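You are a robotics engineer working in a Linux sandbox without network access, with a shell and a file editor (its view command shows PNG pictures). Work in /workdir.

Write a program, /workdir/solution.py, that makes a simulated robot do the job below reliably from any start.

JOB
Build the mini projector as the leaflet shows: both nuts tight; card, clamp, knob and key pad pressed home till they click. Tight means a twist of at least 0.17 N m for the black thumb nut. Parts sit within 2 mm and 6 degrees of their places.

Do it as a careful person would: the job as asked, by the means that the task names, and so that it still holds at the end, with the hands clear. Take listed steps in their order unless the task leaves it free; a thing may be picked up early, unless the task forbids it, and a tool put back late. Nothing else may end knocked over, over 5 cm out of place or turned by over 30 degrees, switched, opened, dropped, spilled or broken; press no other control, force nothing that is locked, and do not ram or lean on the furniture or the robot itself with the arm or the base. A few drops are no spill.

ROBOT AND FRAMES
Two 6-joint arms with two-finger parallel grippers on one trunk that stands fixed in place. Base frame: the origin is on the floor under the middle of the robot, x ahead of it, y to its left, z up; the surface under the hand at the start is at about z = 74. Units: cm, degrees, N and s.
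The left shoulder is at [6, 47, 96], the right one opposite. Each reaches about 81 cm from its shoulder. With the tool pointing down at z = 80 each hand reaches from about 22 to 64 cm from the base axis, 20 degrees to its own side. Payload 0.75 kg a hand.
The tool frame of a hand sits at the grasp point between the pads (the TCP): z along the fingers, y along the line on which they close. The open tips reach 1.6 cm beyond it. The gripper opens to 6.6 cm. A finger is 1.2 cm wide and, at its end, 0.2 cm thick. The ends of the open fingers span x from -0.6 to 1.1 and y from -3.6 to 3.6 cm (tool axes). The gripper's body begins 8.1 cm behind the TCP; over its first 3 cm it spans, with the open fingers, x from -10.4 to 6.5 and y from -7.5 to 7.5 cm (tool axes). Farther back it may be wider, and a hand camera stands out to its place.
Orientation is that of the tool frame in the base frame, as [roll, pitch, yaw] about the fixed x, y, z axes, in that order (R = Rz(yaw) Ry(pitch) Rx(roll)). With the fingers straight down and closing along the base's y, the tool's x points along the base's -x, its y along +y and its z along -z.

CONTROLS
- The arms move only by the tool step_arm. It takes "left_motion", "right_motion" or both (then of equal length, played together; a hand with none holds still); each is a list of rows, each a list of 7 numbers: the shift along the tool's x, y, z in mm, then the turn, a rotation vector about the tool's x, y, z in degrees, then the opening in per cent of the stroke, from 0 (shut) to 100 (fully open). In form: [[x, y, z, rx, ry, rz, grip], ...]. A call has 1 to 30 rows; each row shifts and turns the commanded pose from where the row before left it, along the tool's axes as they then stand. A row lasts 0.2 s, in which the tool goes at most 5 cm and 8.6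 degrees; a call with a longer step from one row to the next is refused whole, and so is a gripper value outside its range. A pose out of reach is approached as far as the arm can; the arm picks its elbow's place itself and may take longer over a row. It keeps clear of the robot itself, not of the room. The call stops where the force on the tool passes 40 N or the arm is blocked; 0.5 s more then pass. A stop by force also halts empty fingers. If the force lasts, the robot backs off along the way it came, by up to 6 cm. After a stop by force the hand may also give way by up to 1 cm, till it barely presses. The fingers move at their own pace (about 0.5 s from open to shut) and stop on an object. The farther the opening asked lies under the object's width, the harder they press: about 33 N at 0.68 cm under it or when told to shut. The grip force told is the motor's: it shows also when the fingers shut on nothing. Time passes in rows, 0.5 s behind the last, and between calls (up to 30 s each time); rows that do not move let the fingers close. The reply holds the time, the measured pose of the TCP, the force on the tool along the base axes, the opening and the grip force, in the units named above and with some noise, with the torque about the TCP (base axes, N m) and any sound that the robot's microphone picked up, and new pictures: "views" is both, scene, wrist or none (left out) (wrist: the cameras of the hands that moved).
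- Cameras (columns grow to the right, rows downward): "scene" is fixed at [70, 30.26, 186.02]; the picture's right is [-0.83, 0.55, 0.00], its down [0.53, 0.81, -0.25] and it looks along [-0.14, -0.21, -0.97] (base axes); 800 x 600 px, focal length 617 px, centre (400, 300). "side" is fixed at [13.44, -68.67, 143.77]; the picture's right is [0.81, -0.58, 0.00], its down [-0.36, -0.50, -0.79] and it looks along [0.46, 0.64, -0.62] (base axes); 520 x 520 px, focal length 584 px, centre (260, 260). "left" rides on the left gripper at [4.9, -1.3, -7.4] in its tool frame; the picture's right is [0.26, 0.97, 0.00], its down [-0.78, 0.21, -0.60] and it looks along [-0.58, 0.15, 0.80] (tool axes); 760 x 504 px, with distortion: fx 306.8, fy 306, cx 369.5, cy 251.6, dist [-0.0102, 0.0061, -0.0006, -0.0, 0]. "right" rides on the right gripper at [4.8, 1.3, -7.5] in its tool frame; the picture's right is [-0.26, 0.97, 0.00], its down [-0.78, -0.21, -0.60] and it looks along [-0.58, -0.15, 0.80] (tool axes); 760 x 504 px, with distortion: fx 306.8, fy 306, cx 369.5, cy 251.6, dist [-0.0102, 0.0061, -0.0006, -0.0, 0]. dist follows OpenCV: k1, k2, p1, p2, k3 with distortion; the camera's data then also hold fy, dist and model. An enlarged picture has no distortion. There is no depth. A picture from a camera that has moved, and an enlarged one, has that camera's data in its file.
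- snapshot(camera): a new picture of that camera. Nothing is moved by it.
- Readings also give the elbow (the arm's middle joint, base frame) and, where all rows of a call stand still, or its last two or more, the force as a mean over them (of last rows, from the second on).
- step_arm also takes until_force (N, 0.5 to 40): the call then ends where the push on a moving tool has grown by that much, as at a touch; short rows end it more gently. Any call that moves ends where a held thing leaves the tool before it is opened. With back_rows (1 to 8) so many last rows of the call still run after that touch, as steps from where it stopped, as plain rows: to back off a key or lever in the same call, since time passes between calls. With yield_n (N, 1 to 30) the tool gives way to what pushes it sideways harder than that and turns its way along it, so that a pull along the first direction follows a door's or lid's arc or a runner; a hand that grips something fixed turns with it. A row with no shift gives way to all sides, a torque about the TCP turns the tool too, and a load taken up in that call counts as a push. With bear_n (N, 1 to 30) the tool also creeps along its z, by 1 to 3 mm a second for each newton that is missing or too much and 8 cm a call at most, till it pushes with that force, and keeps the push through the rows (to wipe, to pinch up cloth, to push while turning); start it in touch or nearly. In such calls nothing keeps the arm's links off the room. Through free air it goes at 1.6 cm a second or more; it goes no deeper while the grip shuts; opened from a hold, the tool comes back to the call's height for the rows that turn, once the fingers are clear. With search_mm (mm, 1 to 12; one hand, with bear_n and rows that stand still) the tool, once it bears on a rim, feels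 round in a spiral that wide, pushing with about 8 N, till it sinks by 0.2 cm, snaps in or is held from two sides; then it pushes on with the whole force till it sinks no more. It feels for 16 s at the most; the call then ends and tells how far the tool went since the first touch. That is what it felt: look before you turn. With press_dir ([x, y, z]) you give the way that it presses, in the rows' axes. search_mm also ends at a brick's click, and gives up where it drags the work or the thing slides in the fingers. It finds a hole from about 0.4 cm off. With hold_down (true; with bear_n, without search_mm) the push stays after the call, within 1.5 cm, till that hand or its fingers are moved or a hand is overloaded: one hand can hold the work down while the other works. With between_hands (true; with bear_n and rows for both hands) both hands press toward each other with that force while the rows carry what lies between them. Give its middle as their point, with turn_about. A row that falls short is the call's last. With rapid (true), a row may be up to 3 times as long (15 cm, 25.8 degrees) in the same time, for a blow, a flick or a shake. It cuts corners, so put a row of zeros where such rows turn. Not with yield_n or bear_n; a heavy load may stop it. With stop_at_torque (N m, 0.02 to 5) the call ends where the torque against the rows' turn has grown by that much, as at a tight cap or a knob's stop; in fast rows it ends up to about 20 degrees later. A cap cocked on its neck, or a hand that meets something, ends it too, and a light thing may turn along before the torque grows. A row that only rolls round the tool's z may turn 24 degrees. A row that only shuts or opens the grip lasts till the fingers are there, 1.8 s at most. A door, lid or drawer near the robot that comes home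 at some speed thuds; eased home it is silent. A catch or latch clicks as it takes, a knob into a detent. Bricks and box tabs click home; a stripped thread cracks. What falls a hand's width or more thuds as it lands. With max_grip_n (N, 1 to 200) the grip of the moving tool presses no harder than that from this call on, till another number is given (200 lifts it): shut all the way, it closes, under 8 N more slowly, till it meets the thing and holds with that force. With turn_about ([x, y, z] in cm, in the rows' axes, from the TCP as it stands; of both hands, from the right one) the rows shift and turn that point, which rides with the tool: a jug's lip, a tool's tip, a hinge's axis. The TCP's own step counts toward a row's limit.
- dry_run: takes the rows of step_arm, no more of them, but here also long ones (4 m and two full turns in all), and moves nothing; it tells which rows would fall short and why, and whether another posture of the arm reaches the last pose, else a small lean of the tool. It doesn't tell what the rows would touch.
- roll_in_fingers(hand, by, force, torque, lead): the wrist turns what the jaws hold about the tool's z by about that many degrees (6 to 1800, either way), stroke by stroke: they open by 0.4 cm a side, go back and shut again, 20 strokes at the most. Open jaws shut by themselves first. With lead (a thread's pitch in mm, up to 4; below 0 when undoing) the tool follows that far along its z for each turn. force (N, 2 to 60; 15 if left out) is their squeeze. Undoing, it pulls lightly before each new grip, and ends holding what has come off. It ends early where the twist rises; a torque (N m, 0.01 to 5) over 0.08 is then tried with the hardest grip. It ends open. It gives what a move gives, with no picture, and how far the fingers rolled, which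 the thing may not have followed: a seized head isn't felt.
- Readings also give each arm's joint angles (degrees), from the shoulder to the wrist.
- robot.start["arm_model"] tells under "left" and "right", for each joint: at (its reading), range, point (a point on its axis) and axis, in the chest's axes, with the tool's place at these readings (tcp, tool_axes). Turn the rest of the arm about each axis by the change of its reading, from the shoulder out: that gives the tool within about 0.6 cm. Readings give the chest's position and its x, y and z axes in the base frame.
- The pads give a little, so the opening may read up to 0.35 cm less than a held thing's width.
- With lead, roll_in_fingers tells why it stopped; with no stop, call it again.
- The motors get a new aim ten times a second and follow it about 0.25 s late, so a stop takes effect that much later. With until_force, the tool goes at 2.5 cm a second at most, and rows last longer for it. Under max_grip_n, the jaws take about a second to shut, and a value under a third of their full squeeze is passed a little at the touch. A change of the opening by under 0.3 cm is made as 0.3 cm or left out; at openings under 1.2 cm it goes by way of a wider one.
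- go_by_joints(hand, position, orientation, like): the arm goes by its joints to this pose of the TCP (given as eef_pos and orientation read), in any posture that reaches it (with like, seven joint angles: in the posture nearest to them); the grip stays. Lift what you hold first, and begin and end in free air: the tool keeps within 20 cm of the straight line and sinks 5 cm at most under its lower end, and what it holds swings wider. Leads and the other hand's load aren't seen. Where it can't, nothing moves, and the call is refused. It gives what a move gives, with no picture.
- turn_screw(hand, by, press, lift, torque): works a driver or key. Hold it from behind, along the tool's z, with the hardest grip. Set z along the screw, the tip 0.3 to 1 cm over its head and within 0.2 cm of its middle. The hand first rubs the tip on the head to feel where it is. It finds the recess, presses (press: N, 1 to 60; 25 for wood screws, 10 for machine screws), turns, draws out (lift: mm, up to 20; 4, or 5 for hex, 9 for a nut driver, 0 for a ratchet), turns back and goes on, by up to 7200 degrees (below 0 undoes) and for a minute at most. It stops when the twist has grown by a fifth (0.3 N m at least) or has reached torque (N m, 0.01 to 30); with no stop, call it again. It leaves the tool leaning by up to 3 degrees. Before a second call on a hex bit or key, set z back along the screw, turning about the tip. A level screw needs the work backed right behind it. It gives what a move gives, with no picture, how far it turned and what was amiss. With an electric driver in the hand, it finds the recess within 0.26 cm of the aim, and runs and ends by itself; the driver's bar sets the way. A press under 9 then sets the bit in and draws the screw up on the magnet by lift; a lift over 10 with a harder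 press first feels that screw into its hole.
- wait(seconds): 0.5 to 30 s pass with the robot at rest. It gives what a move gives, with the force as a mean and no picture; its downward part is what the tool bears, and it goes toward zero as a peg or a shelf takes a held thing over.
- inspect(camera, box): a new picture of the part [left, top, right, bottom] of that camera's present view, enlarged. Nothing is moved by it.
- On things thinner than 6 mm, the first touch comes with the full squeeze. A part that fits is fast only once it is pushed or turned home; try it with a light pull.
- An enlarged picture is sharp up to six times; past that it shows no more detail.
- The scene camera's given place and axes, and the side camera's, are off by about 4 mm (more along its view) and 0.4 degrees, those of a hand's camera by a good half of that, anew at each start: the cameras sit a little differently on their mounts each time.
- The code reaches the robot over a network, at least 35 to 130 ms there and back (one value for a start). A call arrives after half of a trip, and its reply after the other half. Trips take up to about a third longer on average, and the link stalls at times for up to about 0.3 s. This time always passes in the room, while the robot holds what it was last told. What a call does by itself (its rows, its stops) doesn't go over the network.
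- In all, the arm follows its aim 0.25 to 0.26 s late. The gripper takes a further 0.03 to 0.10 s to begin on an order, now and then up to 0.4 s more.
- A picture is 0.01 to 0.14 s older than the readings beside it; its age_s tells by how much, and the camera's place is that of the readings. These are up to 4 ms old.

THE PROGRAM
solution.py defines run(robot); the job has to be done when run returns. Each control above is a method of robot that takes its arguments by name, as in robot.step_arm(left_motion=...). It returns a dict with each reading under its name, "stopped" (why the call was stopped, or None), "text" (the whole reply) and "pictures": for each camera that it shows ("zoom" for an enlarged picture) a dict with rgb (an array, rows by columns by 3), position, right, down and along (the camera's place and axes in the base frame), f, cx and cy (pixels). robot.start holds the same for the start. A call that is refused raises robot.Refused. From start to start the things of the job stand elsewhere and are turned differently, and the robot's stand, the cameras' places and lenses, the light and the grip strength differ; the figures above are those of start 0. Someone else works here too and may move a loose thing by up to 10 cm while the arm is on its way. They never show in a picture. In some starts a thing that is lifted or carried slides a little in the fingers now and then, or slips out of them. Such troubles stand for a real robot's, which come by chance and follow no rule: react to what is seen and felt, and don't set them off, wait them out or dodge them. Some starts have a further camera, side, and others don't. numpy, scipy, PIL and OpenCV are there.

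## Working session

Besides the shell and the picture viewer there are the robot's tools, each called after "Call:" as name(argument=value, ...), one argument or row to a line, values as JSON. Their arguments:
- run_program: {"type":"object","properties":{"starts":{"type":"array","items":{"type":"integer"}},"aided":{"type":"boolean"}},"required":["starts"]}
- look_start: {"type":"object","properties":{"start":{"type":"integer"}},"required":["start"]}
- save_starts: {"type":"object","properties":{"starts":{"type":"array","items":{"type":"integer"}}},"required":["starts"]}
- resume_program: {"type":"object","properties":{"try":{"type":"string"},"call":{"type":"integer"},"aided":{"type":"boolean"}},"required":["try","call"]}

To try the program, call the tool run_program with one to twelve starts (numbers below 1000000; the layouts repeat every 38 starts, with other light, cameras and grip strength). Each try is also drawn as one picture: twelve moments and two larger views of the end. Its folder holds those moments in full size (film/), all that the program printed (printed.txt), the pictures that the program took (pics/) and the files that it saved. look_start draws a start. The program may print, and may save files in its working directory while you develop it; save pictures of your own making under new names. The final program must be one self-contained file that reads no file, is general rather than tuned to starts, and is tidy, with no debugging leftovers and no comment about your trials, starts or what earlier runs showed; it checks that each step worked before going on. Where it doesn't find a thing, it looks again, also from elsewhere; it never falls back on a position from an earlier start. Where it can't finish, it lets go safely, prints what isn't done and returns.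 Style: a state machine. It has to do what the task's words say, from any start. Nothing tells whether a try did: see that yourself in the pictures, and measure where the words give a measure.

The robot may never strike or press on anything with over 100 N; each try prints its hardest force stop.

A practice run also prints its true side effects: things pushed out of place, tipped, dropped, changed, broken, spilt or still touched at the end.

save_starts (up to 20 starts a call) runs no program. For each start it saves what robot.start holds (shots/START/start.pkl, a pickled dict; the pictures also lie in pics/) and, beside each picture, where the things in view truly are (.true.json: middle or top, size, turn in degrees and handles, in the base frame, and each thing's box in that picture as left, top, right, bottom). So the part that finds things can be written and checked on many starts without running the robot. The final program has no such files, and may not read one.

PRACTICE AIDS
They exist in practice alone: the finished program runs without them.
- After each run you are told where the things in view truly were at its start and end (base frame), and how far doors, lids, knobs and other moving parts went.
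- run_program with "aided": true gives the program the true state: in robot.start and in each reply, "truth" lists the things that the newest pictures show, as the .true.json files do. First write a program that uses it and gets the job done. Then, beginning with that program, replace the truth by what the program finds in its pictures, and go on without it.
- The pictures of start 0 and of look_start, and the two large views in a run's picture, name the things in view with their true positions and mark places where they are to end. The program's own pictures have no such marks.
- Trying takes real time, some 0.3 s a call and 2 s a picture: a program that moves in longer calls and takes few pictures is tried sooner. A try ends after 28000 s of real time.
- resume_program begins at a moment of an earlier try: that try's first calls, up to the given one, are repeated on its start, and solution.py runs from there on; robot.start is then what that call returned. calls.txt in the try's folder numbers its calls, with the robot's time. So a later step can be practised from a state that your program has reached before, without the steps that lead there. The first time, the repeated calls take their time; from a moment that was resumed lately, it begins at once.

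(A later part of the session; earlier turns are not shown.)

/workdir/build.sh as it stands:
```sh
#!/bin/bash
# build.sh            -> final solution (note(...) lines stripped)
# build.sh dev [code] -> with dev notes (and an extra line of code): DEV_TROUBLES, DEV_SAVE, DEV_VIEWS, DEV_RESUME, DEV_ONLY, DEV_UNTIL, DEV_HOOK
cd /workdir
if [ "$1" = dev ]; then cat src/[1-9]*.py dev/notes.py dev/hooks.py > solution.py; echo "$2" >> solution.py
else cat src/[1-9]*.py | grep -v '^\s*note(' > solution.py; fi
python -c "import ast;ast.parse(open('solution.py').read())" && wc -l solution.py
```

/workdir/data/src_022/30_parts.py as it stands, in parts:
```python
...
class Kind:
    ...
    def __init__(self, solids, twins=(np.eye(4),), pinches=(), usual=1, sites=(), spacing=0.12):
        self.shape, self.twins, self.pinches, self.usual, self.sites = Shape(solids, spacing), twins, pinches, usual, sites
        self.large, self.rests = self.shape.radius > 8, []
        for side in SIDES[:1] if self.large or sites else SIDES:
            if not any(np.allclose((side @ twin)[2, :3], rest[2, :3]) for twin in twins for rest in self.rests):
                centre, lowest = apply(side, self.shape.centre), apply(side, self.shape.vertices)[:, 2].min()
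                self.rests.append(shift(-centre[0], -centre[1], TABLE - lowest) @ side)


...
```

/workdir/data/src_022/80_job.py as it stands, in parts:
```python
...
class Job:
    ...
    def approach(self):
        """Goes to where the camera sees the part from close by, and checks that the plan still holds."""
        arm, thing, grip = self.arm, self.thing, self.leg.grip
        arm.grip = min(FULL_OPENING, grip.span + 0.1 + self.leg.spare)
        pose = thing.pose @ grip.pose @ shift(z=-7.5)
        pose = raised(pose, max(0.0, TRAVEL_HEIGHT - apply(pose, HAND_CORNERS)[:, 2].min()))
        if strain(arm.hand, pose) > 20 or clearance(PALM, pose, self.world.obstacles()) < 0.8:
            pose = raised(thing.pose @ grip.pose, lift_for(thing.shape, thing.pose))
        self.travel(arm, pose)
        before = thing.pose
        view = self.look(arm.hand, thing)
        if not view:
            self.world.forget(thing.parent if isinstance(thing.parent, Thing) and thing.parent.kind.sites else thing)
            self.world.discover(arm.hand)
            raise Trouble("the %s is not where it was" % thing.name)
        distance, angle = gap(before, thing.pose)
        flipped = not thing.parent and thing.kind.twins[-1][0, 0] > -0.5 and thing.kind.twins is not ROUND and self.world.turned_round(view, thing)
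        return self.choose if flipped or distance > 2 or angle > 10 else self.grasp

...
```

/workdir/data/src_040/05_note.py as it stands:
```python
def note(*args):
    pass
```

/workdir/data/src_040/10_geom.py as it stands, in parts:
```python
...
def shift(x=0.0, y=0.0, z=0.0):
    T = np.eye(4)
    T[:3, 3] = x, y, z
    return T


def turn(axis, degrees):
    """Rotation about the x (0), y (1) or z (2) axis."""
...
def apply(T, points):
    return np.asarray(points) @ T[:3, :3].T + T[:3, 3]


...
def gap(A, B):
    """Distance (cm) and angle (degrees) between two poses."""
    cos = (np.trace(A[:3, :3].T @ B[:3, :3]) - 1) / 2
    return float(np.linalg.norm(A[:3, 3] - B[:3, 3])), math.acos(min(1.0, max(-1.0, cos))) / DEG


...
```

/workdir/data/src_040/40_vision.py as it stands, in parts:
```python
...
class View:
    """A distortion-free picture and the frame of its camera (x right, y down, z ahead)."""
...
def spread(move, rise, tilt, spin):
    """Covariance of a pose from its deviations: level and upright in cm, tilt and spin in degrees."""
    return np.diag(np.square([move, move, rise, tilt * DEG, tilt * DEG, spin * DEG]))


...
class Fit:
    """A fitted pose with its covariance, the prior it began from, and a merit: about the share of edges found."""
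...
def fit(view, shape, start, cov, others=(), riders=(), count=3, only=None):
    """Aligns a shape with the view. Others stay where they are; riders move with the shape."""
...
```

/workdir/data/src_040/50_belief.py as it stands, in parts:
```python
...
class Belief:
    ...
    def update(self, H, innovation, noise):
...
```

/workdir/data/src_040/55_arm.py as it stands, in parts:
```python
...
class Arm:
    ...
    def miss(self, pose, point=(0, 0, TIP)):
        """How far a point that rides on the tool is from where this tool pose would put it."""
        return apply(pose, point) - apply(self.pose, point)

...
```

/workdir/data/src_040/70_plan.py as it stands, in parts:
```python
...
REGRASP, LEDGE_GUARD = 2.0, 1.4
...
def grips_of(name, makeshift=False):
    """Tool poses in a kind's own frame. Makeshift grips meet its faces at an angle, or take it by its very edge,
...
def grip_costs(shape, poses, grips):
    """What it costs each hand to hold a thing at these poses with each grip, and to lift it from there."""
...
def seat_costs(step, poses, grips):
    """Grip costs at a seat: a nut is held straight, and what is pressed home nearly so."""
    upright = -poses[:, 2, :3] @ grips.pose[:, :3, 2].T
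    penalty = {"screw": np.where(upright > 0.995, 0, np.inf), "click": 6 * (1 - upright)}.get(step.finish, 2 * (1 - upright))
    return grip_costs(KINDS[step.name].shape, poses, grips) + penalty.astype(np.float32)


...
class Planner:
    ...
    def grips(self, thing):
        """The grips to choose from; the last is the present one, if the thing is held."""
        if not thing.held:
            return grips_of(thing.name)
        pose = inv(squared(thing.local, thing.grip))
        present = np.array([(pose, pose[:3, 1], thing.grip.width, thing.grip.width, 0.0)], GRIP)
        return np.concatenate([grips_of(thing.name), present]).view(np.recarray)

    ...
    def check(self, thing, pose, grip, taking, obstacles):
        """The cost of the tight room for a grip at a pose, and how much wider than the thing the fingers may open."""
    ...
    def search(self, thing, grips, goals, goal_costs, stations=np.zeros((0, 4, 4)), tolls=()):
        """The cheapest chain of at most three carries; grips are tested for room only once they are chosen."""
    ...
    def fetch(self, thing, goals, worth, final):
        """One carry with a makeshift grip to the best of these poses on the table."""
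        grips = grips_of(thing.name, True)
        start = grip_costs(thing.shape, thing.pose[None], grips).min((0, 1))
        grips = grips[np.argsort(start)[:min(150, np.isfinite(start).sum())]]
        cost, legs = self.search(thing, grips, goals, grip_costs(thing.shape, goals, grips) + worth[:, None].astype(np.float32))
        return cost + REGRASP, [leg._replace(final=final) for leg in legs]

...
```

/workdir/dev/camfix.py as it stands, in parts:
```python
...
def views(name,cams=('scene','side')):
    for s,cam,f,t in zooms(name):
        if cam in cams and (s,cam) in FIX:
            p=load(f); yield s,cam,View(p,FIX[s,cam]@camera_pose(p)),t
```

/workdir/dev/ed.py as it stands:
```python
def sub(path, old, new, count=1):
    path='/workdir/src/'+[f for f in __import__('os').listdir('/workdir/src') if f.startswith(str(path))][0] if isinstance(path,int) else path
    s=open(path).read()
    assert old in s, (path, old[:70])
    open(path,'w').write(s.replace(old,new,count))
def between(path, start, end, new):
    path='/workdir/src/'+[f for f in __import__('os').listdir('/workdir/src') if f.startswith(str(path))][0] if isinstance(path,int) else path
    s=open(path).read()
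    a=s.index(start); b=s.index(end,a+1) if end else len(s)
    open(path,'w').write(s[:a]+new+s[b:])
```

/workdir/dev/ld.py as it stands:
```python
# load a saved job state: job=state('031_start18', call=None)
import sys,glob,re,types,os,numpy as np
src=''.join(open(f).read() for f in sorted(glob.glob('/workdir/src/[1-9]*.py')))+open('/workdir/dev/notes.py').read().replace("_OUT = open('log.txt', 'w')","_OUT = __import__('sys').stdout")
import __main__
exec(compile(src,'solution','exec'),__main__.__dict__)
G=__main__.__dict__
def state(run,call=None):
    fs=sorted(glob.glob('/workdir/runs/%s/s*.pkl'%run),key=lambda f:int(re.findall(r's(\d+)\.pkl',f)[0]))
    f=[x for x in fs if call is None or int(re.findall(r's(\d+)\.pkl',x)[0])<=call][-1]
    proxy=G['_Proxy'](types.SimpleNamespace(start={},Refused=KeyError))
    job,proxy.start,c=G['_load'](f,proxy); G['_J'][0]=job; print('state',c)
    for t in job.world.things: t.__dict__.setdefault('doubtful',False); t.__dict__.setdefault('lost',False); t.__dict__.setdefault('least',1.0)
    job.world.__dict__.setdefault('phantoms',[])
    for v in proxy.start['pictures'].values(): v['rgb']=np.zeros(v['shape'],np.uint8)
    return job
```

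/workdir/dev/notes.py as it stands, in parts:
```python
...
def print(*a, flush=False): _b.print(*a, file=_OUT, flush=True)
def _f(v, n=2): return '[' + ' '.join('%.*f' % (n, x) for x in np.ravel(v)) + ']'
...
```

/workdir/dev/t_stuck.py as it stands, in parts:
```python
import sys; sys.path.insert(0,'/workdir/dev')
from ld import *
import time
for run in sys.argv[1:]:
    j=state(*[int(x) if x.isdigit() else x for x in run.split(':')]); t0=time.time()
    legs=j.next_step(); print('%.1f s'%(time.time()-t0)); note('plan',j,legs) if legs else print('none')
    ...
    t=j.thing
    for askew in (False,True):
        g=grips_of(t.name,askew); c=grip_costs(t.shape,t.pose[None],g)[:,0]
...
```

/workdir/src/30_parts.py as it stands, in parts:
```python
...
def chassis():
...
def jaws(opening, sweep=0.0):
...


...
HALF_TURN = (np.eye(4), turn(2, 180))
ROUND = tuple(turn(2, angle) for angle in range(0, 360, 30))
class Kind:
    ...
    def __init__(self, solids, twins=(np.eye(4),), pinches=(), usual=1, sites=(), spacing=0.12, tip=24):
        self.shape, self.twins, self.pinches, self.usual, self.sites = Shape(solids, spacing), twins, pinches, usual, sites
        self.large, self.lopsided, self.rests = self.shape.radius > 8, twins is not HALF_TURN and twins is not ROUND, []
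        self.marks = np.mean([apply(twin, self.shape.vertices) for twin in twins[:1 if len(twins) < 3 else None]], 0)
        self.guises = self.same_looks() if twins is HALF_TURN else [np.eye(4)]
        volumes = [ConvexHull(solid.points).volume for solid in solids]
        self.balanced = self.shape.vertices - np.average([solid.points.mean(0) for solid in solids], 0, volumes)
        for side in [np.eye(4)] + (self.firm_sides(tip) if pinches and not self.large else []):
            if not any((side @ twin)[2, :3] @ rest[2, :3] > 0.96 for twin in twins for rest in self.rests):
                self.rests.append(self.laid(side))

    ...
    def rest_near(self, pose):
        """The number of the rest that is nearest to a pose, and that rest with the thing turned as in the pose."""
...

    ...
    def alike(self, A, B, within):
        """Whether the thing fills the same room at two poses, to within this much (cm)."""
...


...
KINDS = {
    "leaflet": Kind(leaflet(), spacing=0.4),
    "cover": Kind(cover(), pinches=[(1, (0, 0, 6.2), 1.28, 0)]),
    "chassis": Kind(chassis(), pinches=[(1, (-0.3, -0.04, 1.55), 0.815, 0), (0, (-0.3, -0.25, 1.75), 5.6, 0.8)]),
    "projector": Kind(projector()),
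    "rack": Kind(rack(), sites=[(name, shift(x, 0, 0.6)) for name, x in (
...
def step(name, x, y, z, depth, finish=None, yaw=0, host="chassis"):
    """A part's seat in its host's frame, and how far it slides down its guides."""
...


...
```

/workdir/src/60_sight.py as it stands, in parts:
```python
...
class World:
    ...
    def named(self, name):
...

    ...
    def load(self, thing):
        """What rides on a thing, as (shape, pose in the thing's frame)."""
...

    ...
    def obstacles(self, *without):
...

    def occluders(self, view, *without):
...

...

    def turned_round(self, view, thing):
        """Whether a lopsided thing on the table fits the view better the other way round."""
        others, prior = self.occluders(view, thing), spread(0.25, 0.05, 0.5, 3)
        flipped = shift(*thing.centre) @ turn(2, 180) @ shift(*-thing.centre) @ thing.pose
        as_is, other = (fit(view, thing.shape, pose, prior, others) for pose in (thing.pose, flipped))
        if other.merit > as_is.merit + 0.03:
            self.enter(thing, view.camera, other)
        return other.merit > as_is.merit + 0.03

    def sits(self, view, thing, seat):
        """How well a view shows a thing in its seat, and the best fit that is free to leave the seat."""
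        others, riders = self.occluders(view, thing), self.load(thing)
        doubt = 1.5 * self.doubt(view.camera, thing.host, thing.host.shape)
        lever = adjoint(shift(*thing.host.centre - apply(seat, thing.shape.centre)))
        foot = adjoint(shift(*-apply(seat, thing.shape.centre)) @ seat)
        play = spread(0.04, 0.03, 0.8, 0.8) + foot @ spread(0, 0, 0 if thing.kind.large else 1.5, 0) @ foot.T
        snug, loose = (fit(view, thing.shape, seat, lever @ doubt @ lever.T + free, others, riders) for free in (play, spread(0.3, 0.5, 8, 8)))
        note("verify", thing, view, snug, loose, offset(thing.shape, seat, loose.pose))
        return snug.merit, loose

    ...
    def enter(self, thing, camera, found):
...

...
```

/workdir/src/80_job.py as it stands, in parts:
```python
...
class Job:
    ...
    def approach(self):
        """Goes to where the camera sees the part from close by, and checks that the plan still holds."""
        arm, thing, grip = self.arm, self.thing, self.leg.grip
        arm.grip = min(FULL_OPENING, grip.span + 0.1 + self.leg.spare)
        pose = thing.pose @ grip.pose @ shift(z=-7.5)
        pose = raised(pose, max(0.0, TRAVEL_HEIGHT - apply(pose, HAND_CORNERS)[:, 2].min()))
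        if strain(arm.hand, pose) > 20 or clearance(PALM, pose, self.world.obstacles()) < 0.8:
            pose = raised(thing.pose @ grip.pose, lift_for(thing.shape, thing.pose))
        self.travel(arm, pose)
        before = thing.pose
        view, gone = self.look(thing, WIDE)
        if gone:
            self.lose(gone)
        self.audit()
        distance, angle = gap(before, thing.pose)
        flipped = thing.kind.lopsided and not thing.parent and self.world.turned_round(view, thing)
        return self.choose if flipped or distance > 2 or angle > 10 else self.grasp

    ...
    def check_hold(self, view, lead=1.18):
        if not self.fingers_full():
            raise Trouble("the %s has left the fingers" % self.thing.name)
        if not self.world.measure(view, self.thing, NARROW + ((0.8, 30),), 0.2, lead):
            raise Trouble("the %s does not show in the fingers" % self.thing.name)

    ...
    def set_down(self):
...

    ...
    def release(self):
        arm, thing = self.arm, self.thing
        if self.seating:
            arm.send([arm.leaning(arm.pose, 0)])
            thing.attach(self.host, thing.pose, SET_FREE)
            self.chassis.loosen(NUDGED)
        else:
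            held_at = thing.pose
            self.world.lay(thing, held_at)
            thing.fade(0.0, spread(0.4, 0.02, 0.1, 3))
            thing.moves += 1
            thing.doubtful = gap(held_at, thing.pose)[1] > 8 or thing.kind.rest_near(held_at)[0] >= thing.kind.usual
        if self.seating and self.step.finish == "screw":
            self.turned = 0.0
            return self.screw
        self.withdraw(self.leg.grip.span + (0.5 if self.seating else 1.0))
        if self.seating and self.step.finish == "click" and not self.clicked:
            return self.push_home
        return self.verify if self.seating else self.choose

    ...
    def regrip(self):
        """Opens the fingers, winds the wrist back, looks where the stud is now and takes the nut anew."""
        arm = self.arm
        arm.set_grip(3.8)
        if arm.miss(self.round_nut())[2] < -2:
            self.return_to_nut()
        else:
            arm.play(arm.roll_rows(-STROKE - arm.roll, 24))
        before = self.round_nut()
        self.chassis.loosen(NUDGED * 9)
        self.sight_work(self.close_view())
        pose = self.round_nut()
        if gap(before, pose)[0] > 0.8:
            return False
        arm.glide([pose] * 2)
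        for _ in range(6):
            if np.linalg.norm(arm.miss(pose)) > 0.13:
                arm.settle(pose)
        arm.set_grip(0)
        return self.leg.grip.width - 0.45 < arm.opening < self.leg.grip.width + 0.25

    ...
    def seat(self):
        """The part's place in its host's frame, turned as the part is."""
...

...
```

View /tmp/s.png

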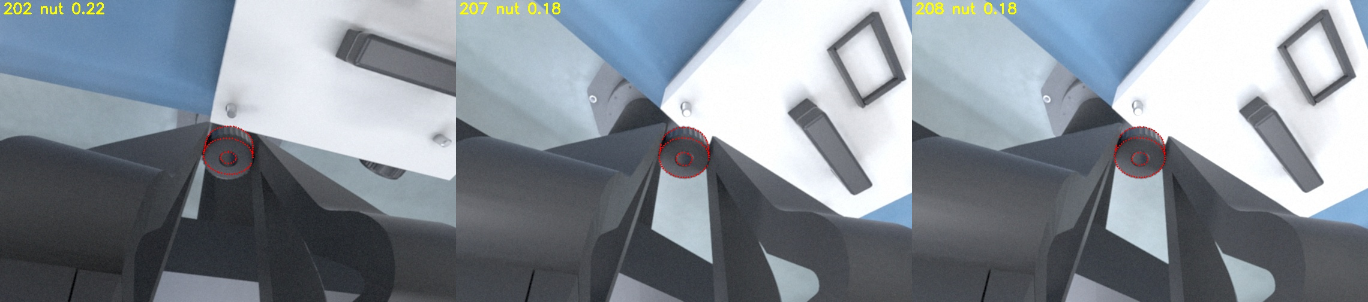

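```bash
cd /workdir/dev && python - <<'E'
import glob,re,numpy as np,collections
R=collections.defaultdict(list)
for f in sorted(glob.glob('/workdir/runs/04[02]_start*/log.txt')):
    st=''
    for l in open(f):
        m=re.match(r'([A-Z_]+) t=',l)
        if m: st=m[1]
        m=re.match(r'   see #(\d+) (.*?) (-?\d\.\d\d) ',l)
        if m: R[m[2],'held' if st in('CARRY','INSERT','LIFT') and m[2] not in('chassis','projector') else 'other'].append((float(m[3]),f.split('/')[-2][4:]+':'+m[1]))
for n,v in sorted(R.items()):
    a=np.array([x[0] for x in v]); print('%-22s n%4d'%(' '.join(n),len(a)),np.percentile(a,[2,10,50]).round(2),[x[1][5:]+'=%.2f'%x[0] for x in sorted(v)[:3]])
E
```

```text
blue plate held        n  72 [0.4  0.41 0.56] ['85:120=0.37', '78:116=0.40', '83:131=0.40']
blue plate other       n  48 [0.52 0.54 0.58] ['100:118=0.52', '80:110=0.52', '85:113=0.52']
board held             n 130 [0.34 0.42 0.49] ['92:51=0.32', '77:41=0.33', '89:53=0.33']
board other            n  64 [0.12 0.52 0.57] ['82:10=0.00', '82:9=0.00', '91:20=0.47']
card held              n  70 [0.35 0.42 0.51] ['81:44=0.32', '79:35=0.33', '76:49=0.38']
card other             n  48 [0.28 0.32 0.42] ['79:28=0.25', '90:46=0.28', '99:61=0.29']
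chassis other          n1288 [0.   0.51 0.61] ['100:191=0.00', '76:168=0.00', '77:174=0.00']
clamp held             n 130 [0.31 0.38 0.5 ] ['97:164=0.20', '97:179=0.24', '97:173=0.28']
clamp other            n 144 [0.28 0.47 0.55] ['94:144=0.00', '94:145=0.00', '86:17=0.26']
cover held             n 132 [0.41 0.46 0.55] ['79:143=0.41', '94:164=0.41', '94:165=0.41']
cover other            n 100 [0.52 0.56 0.62] ['99:20=0.08', '81:171=0.52', '82:4=0.52']
cradle other           n  14 [0.12 0.46 0.58] ['99:22=0.00', '80:11=0.46', '80:8=0.46']
fan held               n  88 [0.27 0.32 0.42] ['93:129=0.22', '84:127=0.26', '82:128=0.27']
fan other              n  67 [0.31 0.32 0.4 ] ['82:122=0.28', '100:145=0.31', '78:22=0.31']
funnel held            n  77 [0.43 0.48 0.57] ['76:16=0.38', '82:60=0.42', '79:40=0.44']
funnel other           n  69 [0.09 0.46 0.54] ['83:53=0.00', '83:54=0.00', '93:16=0.25']
keypad held            n  82 [0.44 0.47 0.54] ['100:241=0.43', '91:196=0.43', '85:211=0.44']
keypad other           n  75 [0.5  0.55 0.63] ['99:30=0.25', '96:206=0.50', '91:193=0.51']
knob held              n  74 [0.38 0.4  0.45] ['86:225=0.37', '81:226=0.38', '84:223=0.38']
knob other             n  68 [0.12 0.38 0.43] ['84:18=0.01', '84:17=0.03', '81:225=0.30']
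lamp held              n  73 [0.45 0.49 0.57] ['83:13=0.41', '85:66=0.45', '89:69=0.45']
lamp other             n  57 [0.38 0.41 0.49] ['83:67=0.35', '92:65=0.38', '83:66=0.39']
lens held              n 100 [0.29 0.34 0.48] ['83:234=0.26', '82:150=0.27', '78:147=0.29']
lens other             n  74 [0.31 0.41 0.47] ['97:136=0.11', '99:28=0.30', '78:18=0.33']
mirror held            n  76 [0.46 0.48 0.57] ['82:137=0.44', '85:140=0.45', '82:139=0.46']
mirror other           n  57 [0.41 0.47 0.57] ['89:136=0.31', '98:121=0.41', '89:130=0.43']
nut held               n 179 [0.25 0.36 0.43] ['89:207=0.18', '89:208=0.18', '89:202=0.22']
nut other              n 182 [0.38 0.42 0.47] ['89:195=0.35', '99:34=0.35', '99:32=0.37']
orange plate held      n  72 [0.48 0.51 0.6 ] ['94:71=0.46', '81:72=0.48', '82:82=0.48']
orange plate other     n  50 [0.5  0.54 0.6 ] ['94:66=0.48', '100:81=0.50', '92:77=0.51']
projector other        n 589 [0.44 0.49 0.57] ['93:219=0.35', '85:187=0.40', '96:219=0.40']
rack other             n 304 [0.46 0.5  0.62] ['99:4=0.43', '84:5=0.44', '77:99=0.45']
speaker held           n  77 [0.45 0.47 0.56] ['83:32=0.45', '87:35=0.45', '89:40=0.45']
speaker other          n  55 [0.43 0.47 0.55] ['82:37=0.42', '83:31=0.43', '99:11=0.43']
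stand other            n  50 [0.46 0.49 0.57] ['100:53=0.46', '91:39=0.46', '82:47=0.47']
white plate held       n 147 [0.48 0.52 0.6 ] ['76:96=0.43', '76:98=0.44', '85:105=0.46']
white plate other      n 100 [0.46 0.61 0.66] ['89:99=0.39', '89:101=0.41', '100:103=0.46']
```

```bash
cd /workdir/dev && export OMP_NUM_THREADS=1 OPENBLAS_NUM_THREADS=1 && python - <<'E'
from ed import *
between(60,'    def turned_round(self, view, thing):','    def sits(self','''    def turned_round(self, view, thing):
        """Whether a thing on the table fits the view better after a quarter or half turn."""
        others, prior, poses = self.occluders(view, thing), spread(0.25, 0.05, 0.5, 3), [thing.pose]
        for angle in (180,) if thing.kind.large else (90, 180, 270):
            pose = shift(*thing.centre) @ turn(2, angle) @ shift(*-thing.centre) @ thing.pose
            if not any(thing.kind.alike(pose @ guise, other, 0.1) for other in poses for guise in thing.kind.guises):
                poses.append(pose)
        fits = [fit(view, thing.shape, pose, prior, others) for pose in poses] if len(poses) > 1 else [Fit(thing.pose)]
        best = max(fits, key=lambda found: found.merit)
        note("turns", thing.name, np.array([found.merit for found in fits]))
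        if best.merit > fits[0].merit + 0.03:
            self.enter(thing, view.camera, best)
        return best.merit > fits[0].merit + 0.03

''')
sub(80,'flipped = thing.kind.lopsided and not thing.parent and','flipped = not thing.parent and')
sub(30,'self.large, self.lopsided, self.rests = self.shape.radius > 8, twins is not HALF_TURN and twins is not ROUND, []','self.large, self.rests = self.shape.radius > 8, []')
sub(80,'''thing.doubtful = gap(held_at, thing.pose)[1] > 8 or thing''','''thing.doubtful = self.fumbles >= 1 or gap(held_at, thing.pose)[1] > 8 or thing''')
sub(80,'''        for _ in range(6):
            if np.linalg.norm(arm.miss(pose)) > 0.13:''','''        for slack in (0.13, 0.14, 0.17, 0.2, 0.24, 0.28, 0.32):
            if np.linalg.norm(arm.miss(pose)) > slack:''')
sub(80,'NARROW + ((0.8, 30),), 0.2, lead)','NARROW + ((0.8, 30),), 0.16, lead)')
between(70,'''        grips = grips[np.argsort(start)[:min(150''','''        return cost + REGRASP, [leg._replace(final=final)''','''        order, cost, legs = np.argsort(start)[:min(600, np.isfinite(start).sum())], np.inf, []
        for first in range(0, len(order), 150):
            some = grips[order[first:first + 150]]
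            cost, legs = self.search(thing, some, goals, grip_costs(thing.shape, goals, some) + worth[:, None].astype(np.float32))
            if legs:
                break
''')
E
python t_stuck.py 042_start97:524 | cut -c1-300 | head -4
cat > t_turn.py <<'E'
# quarter-turn test on the saved approach views
import sys,pickle,re
from ld import *
import ld
globals().update(ld.G)
def shape_of(r): return jaws(r[1]) if isinstance(r,tuple) else KINDS[r].shape if r in KINDS else ld.G[r]
import glob
for d in sorted(g for a in sys.argv[1:] for g in glob.glob('/workdir/runs/'+a)):
    ns=set(); st=''
    for l in open(d+'/log.txt'):
        m=re.match(r'([A-Z_]+) t=',l)
        if m: st=m[1]; first=True
        m=re.match(r'   see #(\d+) ',l)
        if m and st=='APPROACH' and first: ns.add(int(m[1])); first=False
    out=[]
    for v in pickle.load(open(d+'/views.pkl','rb')):
        if v['n'] in ns and v['parent']=='NoneType' and KINDS[v['name']].pinches and v['merit']>.27:
            view=View(dict(rgb=cv2.imdecode(v['jpg'],1),f=v['f'],cx=v['centre'][0]+.5,cy=v['centre'][1]+.5),types.SimpleNamespace(pose=v['camera']))
            k=KINDS[v['name']]; pose=v['fit']; c=apply(pose,k.shape.centre); poses=[pose]
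            for a in (180,) if k.large else (90,180,270):
                P=shift(*c)@turn(2,a)@shift(*-c)@pose
                if not any(k.alike(P@g,o,.1) for o in poses for g in k.guises): poses.append(P)
            if len(poses)>1:
                m=[fit(view,k.shape,P,spread(.25,.05,.5,3),[(shape_of(r),T) for r,T in v['others']]).merit for P in poses]
                if m[0]-max(m[1:])<.1: out.append('%s#%d %s'%(v['name'],v['n'],_f(m)))
    print(d.split('/')[-1],out)
E
python t_turn.py '042_*' '040_*'
```

```text
state 524
2.5 s
none
leaflet [66.4  8.3] 3  m0; cover [ 47.3 -14. ] -86  m0; chassis [33.4  6.4] -104  m1; rack [35.6 34.7] -89  m0; stand [25.3 27.2] 93  m0; cradle [ 30.2 -10.4] -90  m0; nut [ 50.2 -35. ] 14  m0; keypad [ 28. -20.] -180  m1; knob [ 36. -20.] 120  m1; nut [ 29.5 -25.7] -5  m0
040_start76 []
040_start77 []
040_start78 []
040_start79 []
040_start80 []
040_start81 []
040_start82 []
040_start83 []
040_start84 []
040_start85 []
040_start86 []
040_start87 []
042_start100 []
042_start89 ['lamp#67 [0.35 0.06 0.26 0.04]']
042_start90 []
042_start91 []
042_start92 []
042_start93 ['chassis#159 [0.34 0.26]']
042_start94 []
042_start95 []
042_start96 []
042_start97 ['clamp#151 [0.40 0.30 0.40 0.52]', 'clamp#154 [0.42 0.44 0.40 0.65]']
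042_start98 []
042_start99 []
```

```bash
cd /workdir/dev && export OMP_NUM_THREADS=1 OPENBLAS_NUM_THREADS=1 && python - <<'E'
from ld import *
import ld
globals().update(ld.G)
j=state('042_start97',524); P=j.planner; t=j.world.named('clamp'); step=j.steps[0]
print(step.name,t.moves,t.parent, t.kind.rest_near(t.pose)[0], [r[2,:3].round(1) for r in t.kind.rests])
grips=P.grips(t); fallen,lying=t.kind.rest_near(t.pose)
goals=j.chassis.pose@step.seat@np.array(t.kind.twins); gc=seat_costs(step,goals,grips)
st,tolls=P.set_down(t,[lying]); costs=grip_costs(t.shape,st,grips)
onward=np.minimum((costs+gc.min(1)[:,None]).min((0,2)),costs.min((0,2))+gc.min()+3*REGRASP)
print(len(st),onward.min(),gc.min())
print(P.fetch(t,st,tolls+onward,False))
g=grips_of('clamp',True); s=grip_costs(t.shape,t.pose[None],g).min((0,1)); o=np.argsort(s)[:np.isfinite(s).sum()]
ok=[k for k in o if np.isfinite(P.check(t,t.pose,g[k],True,j.world.obstacles(t))[0])]
print(len(o),[list(o).index(k) for k in ok]); print(grip_costs(t.shape,st,g[ok]).min((0,1)))
E
```

```text
state 524
clamp 2 <__main__.Thing object at 0x7f14d9893b10> 3 [array([0., 0., 1.]), array([0., 1., 0.]), array([ 0.,  0., -1.]), array([1., 0., 0.])]
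784 5.575408 0.0025104394
(inf, [])
579 [154, 164, 165, 166, 168, 170, 171, 172, 177, 181, 190, 191, 207, 208, 213, 214, 215, 216, 239, 249, 264, 287, 288, 295, 298, 299, 300, 310, 321, 323, 340, 341, 351, 352, 366, 374, 379, 386, 397, 403, 417, 423, 424, 431, 440, 489, 499, 519, 524, 543, 545]
[inf inf inf inf inf inf inf inf inf inf inf inf inf inf inf inf inf inf
 inf inf inf inf inf inf inf inf inf inf inf inf inf inf inf inf inf inf
 inf inf inf inf inf inf inf inf inf inf inf inf inf inf inf]
```

```bash
cd /workdir/dev && export OMP_NUM_THREADS=1 OPENBLAS_NUM_THREADS=1 && python - <<'E'
from ed import *
between(70,'''        if min(cost for cost, _ in plans) > limit and''','''        return min(plans, key=lambda plan: plan[0])

    def turn_over''','''        any_side = [rest @ twin for rest in thing.kind.rests for twin in thing.kind.twins]
        for rests, choice, ceiling in (([lying], {}, limit), (any_side, {"pitch": 8.0, "most": 6}, 1e3)):
            if min(cost for cost, _ in plans) > ceiling and thing.moves < 5 and not thing.held:
                stations, tolls = self.set_down(thing, rests, **choice)
                costs = grip_costs(thing.shape, stations, grips)
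                onward = np.minimum((costs + goal_costs.min(1)[:, None]).min((0, 2)), costs.min((0, 2)) + goal_costs.min() + 3 * REGRASP)
                cost, legs = self.fetch(thing, stations, tolls + onward, False)
                plans.append((cost + 4 * REGRASP * bool(fallen), legs))
''')
E
python t_stuck.py 042_start97:524 | cut -c1-300 | head -3; cd ..; ./build.sh dev "DEV_TROUBLES=30; DEV_SAVE=1; DEV_VIEWS=1; DEV_RESUME='042_start97/s524.pkl'; DEV_UNTIL='nut'"
```

```text
state 524
3.9 s
   plan clamp right w0.6~ lean30->(40,-36)45
3017 solution.py
```

Call:
resume_program(
  try="042_start97",
  call=524,
  aided=true,
)

```text
start 97: the program ran to its end; ended at 1060 s after 92 calls; force stops 0; side effects: none; picture: runs/043_start97/film.png
truly, at the start (base frame, cm): projector chassis middle [29.5, 13.7, 77.5], turned -4.0 degrees; finned lamp block middle [37.7, 53.8, 76.2], turned -1.0 degrees; reflector funnel middle [49.2, 41.4, 76.2], turned -142.0 degrees; grooved lens plate middle [36.2, 40.5, 76.8], turned -90.0 degrees; orange heat filter middle [36.2, 32.5, 76.8], turned -90.0 degrees; blue picture panel middle [36.2, 44.5, 76.8], turned -90.0 degrees; grooved lens plate middle [36.3, 28.5, 76.8], turned -90.0 degrees; green framed mirror middle [36.2, 36.5, 76.8], turned -90.0 degrees; cooling fan middle [28.2, 46.4, 76.0], turned 102.0 degrees; green main board middle [47.7, 18.3, 75.0], turned 8.0 degrees; speaker middle [55.8, 46.6, 75.1], turned -88.0 degrees; projector lens middle [30.1, -10.5, 76.5], turned -90.0 degrees; white projector cover middle [47.8, -14.1, 77.4], turned -86.0 degrees; red driver card middle [25.9, 27.1, 75.8], turned -87.0 degrees; yellow lens clamp middle [20.7, -13.4, 74.6], turned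 103.0 degrees; black thumb nut middle [50.6, -35.1, 74.6], turned 154.0 degrees
truly, at the end (base frame, cm): projector chassis middle [34.0, 6.2, 77.5], turned -104.0 degrees; finned lamp block middle [38.2, 13.1, 77.0], turned -104.0 degrees; reflector funnel middle [37.5, 10.3, 77.0], turned -104.0 degrees; grooved lens plate middle [36.9, 8.0, 77.0], turned -104.0 degrees; orange heat filter middle [36.5, 6.6, 77.0], turned -104.0 degrees; blue picture panel middle [36.2, 5.3, 77.0], turned -104.0 degrees; grooved lens plate middle [35.9, 3.9, 77.0], turned -104.0 degrees; green framed mirror middle [35.0, 0.0, 77.0], turned -59.0 degrees; cooling fan middle [32.4, 13.4, 76.8], turned -104.0 degrees; green main board middle [31.3, 9.9, 76.3], turned -104.0 degrees; speaker middle [30.3, 5.8, 75.9], turned -104.0 degrees; projector lens middle [28.0, 1.7, 77.4], turned -104.0 degrees; white projector cover middle [33.9, 6.2, 79.0], turned -104.0 degrees; red driver card middle [32.5, 10.0, 76.8], turned 75.0 degrees; yellow lens clamp middle [30.6, 1.1, 77.2], turned -104.0 degrees; black thumb nut middle [50.6, -35.1, 74.6], turned 154.0 degrees
```

```bash
cd /workdir && ./build.sh dev "DEV_TROUBLES=14; DEV_SAVE=1; DEV_VIEWS=1"
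```

```text
3017 solution.py
```

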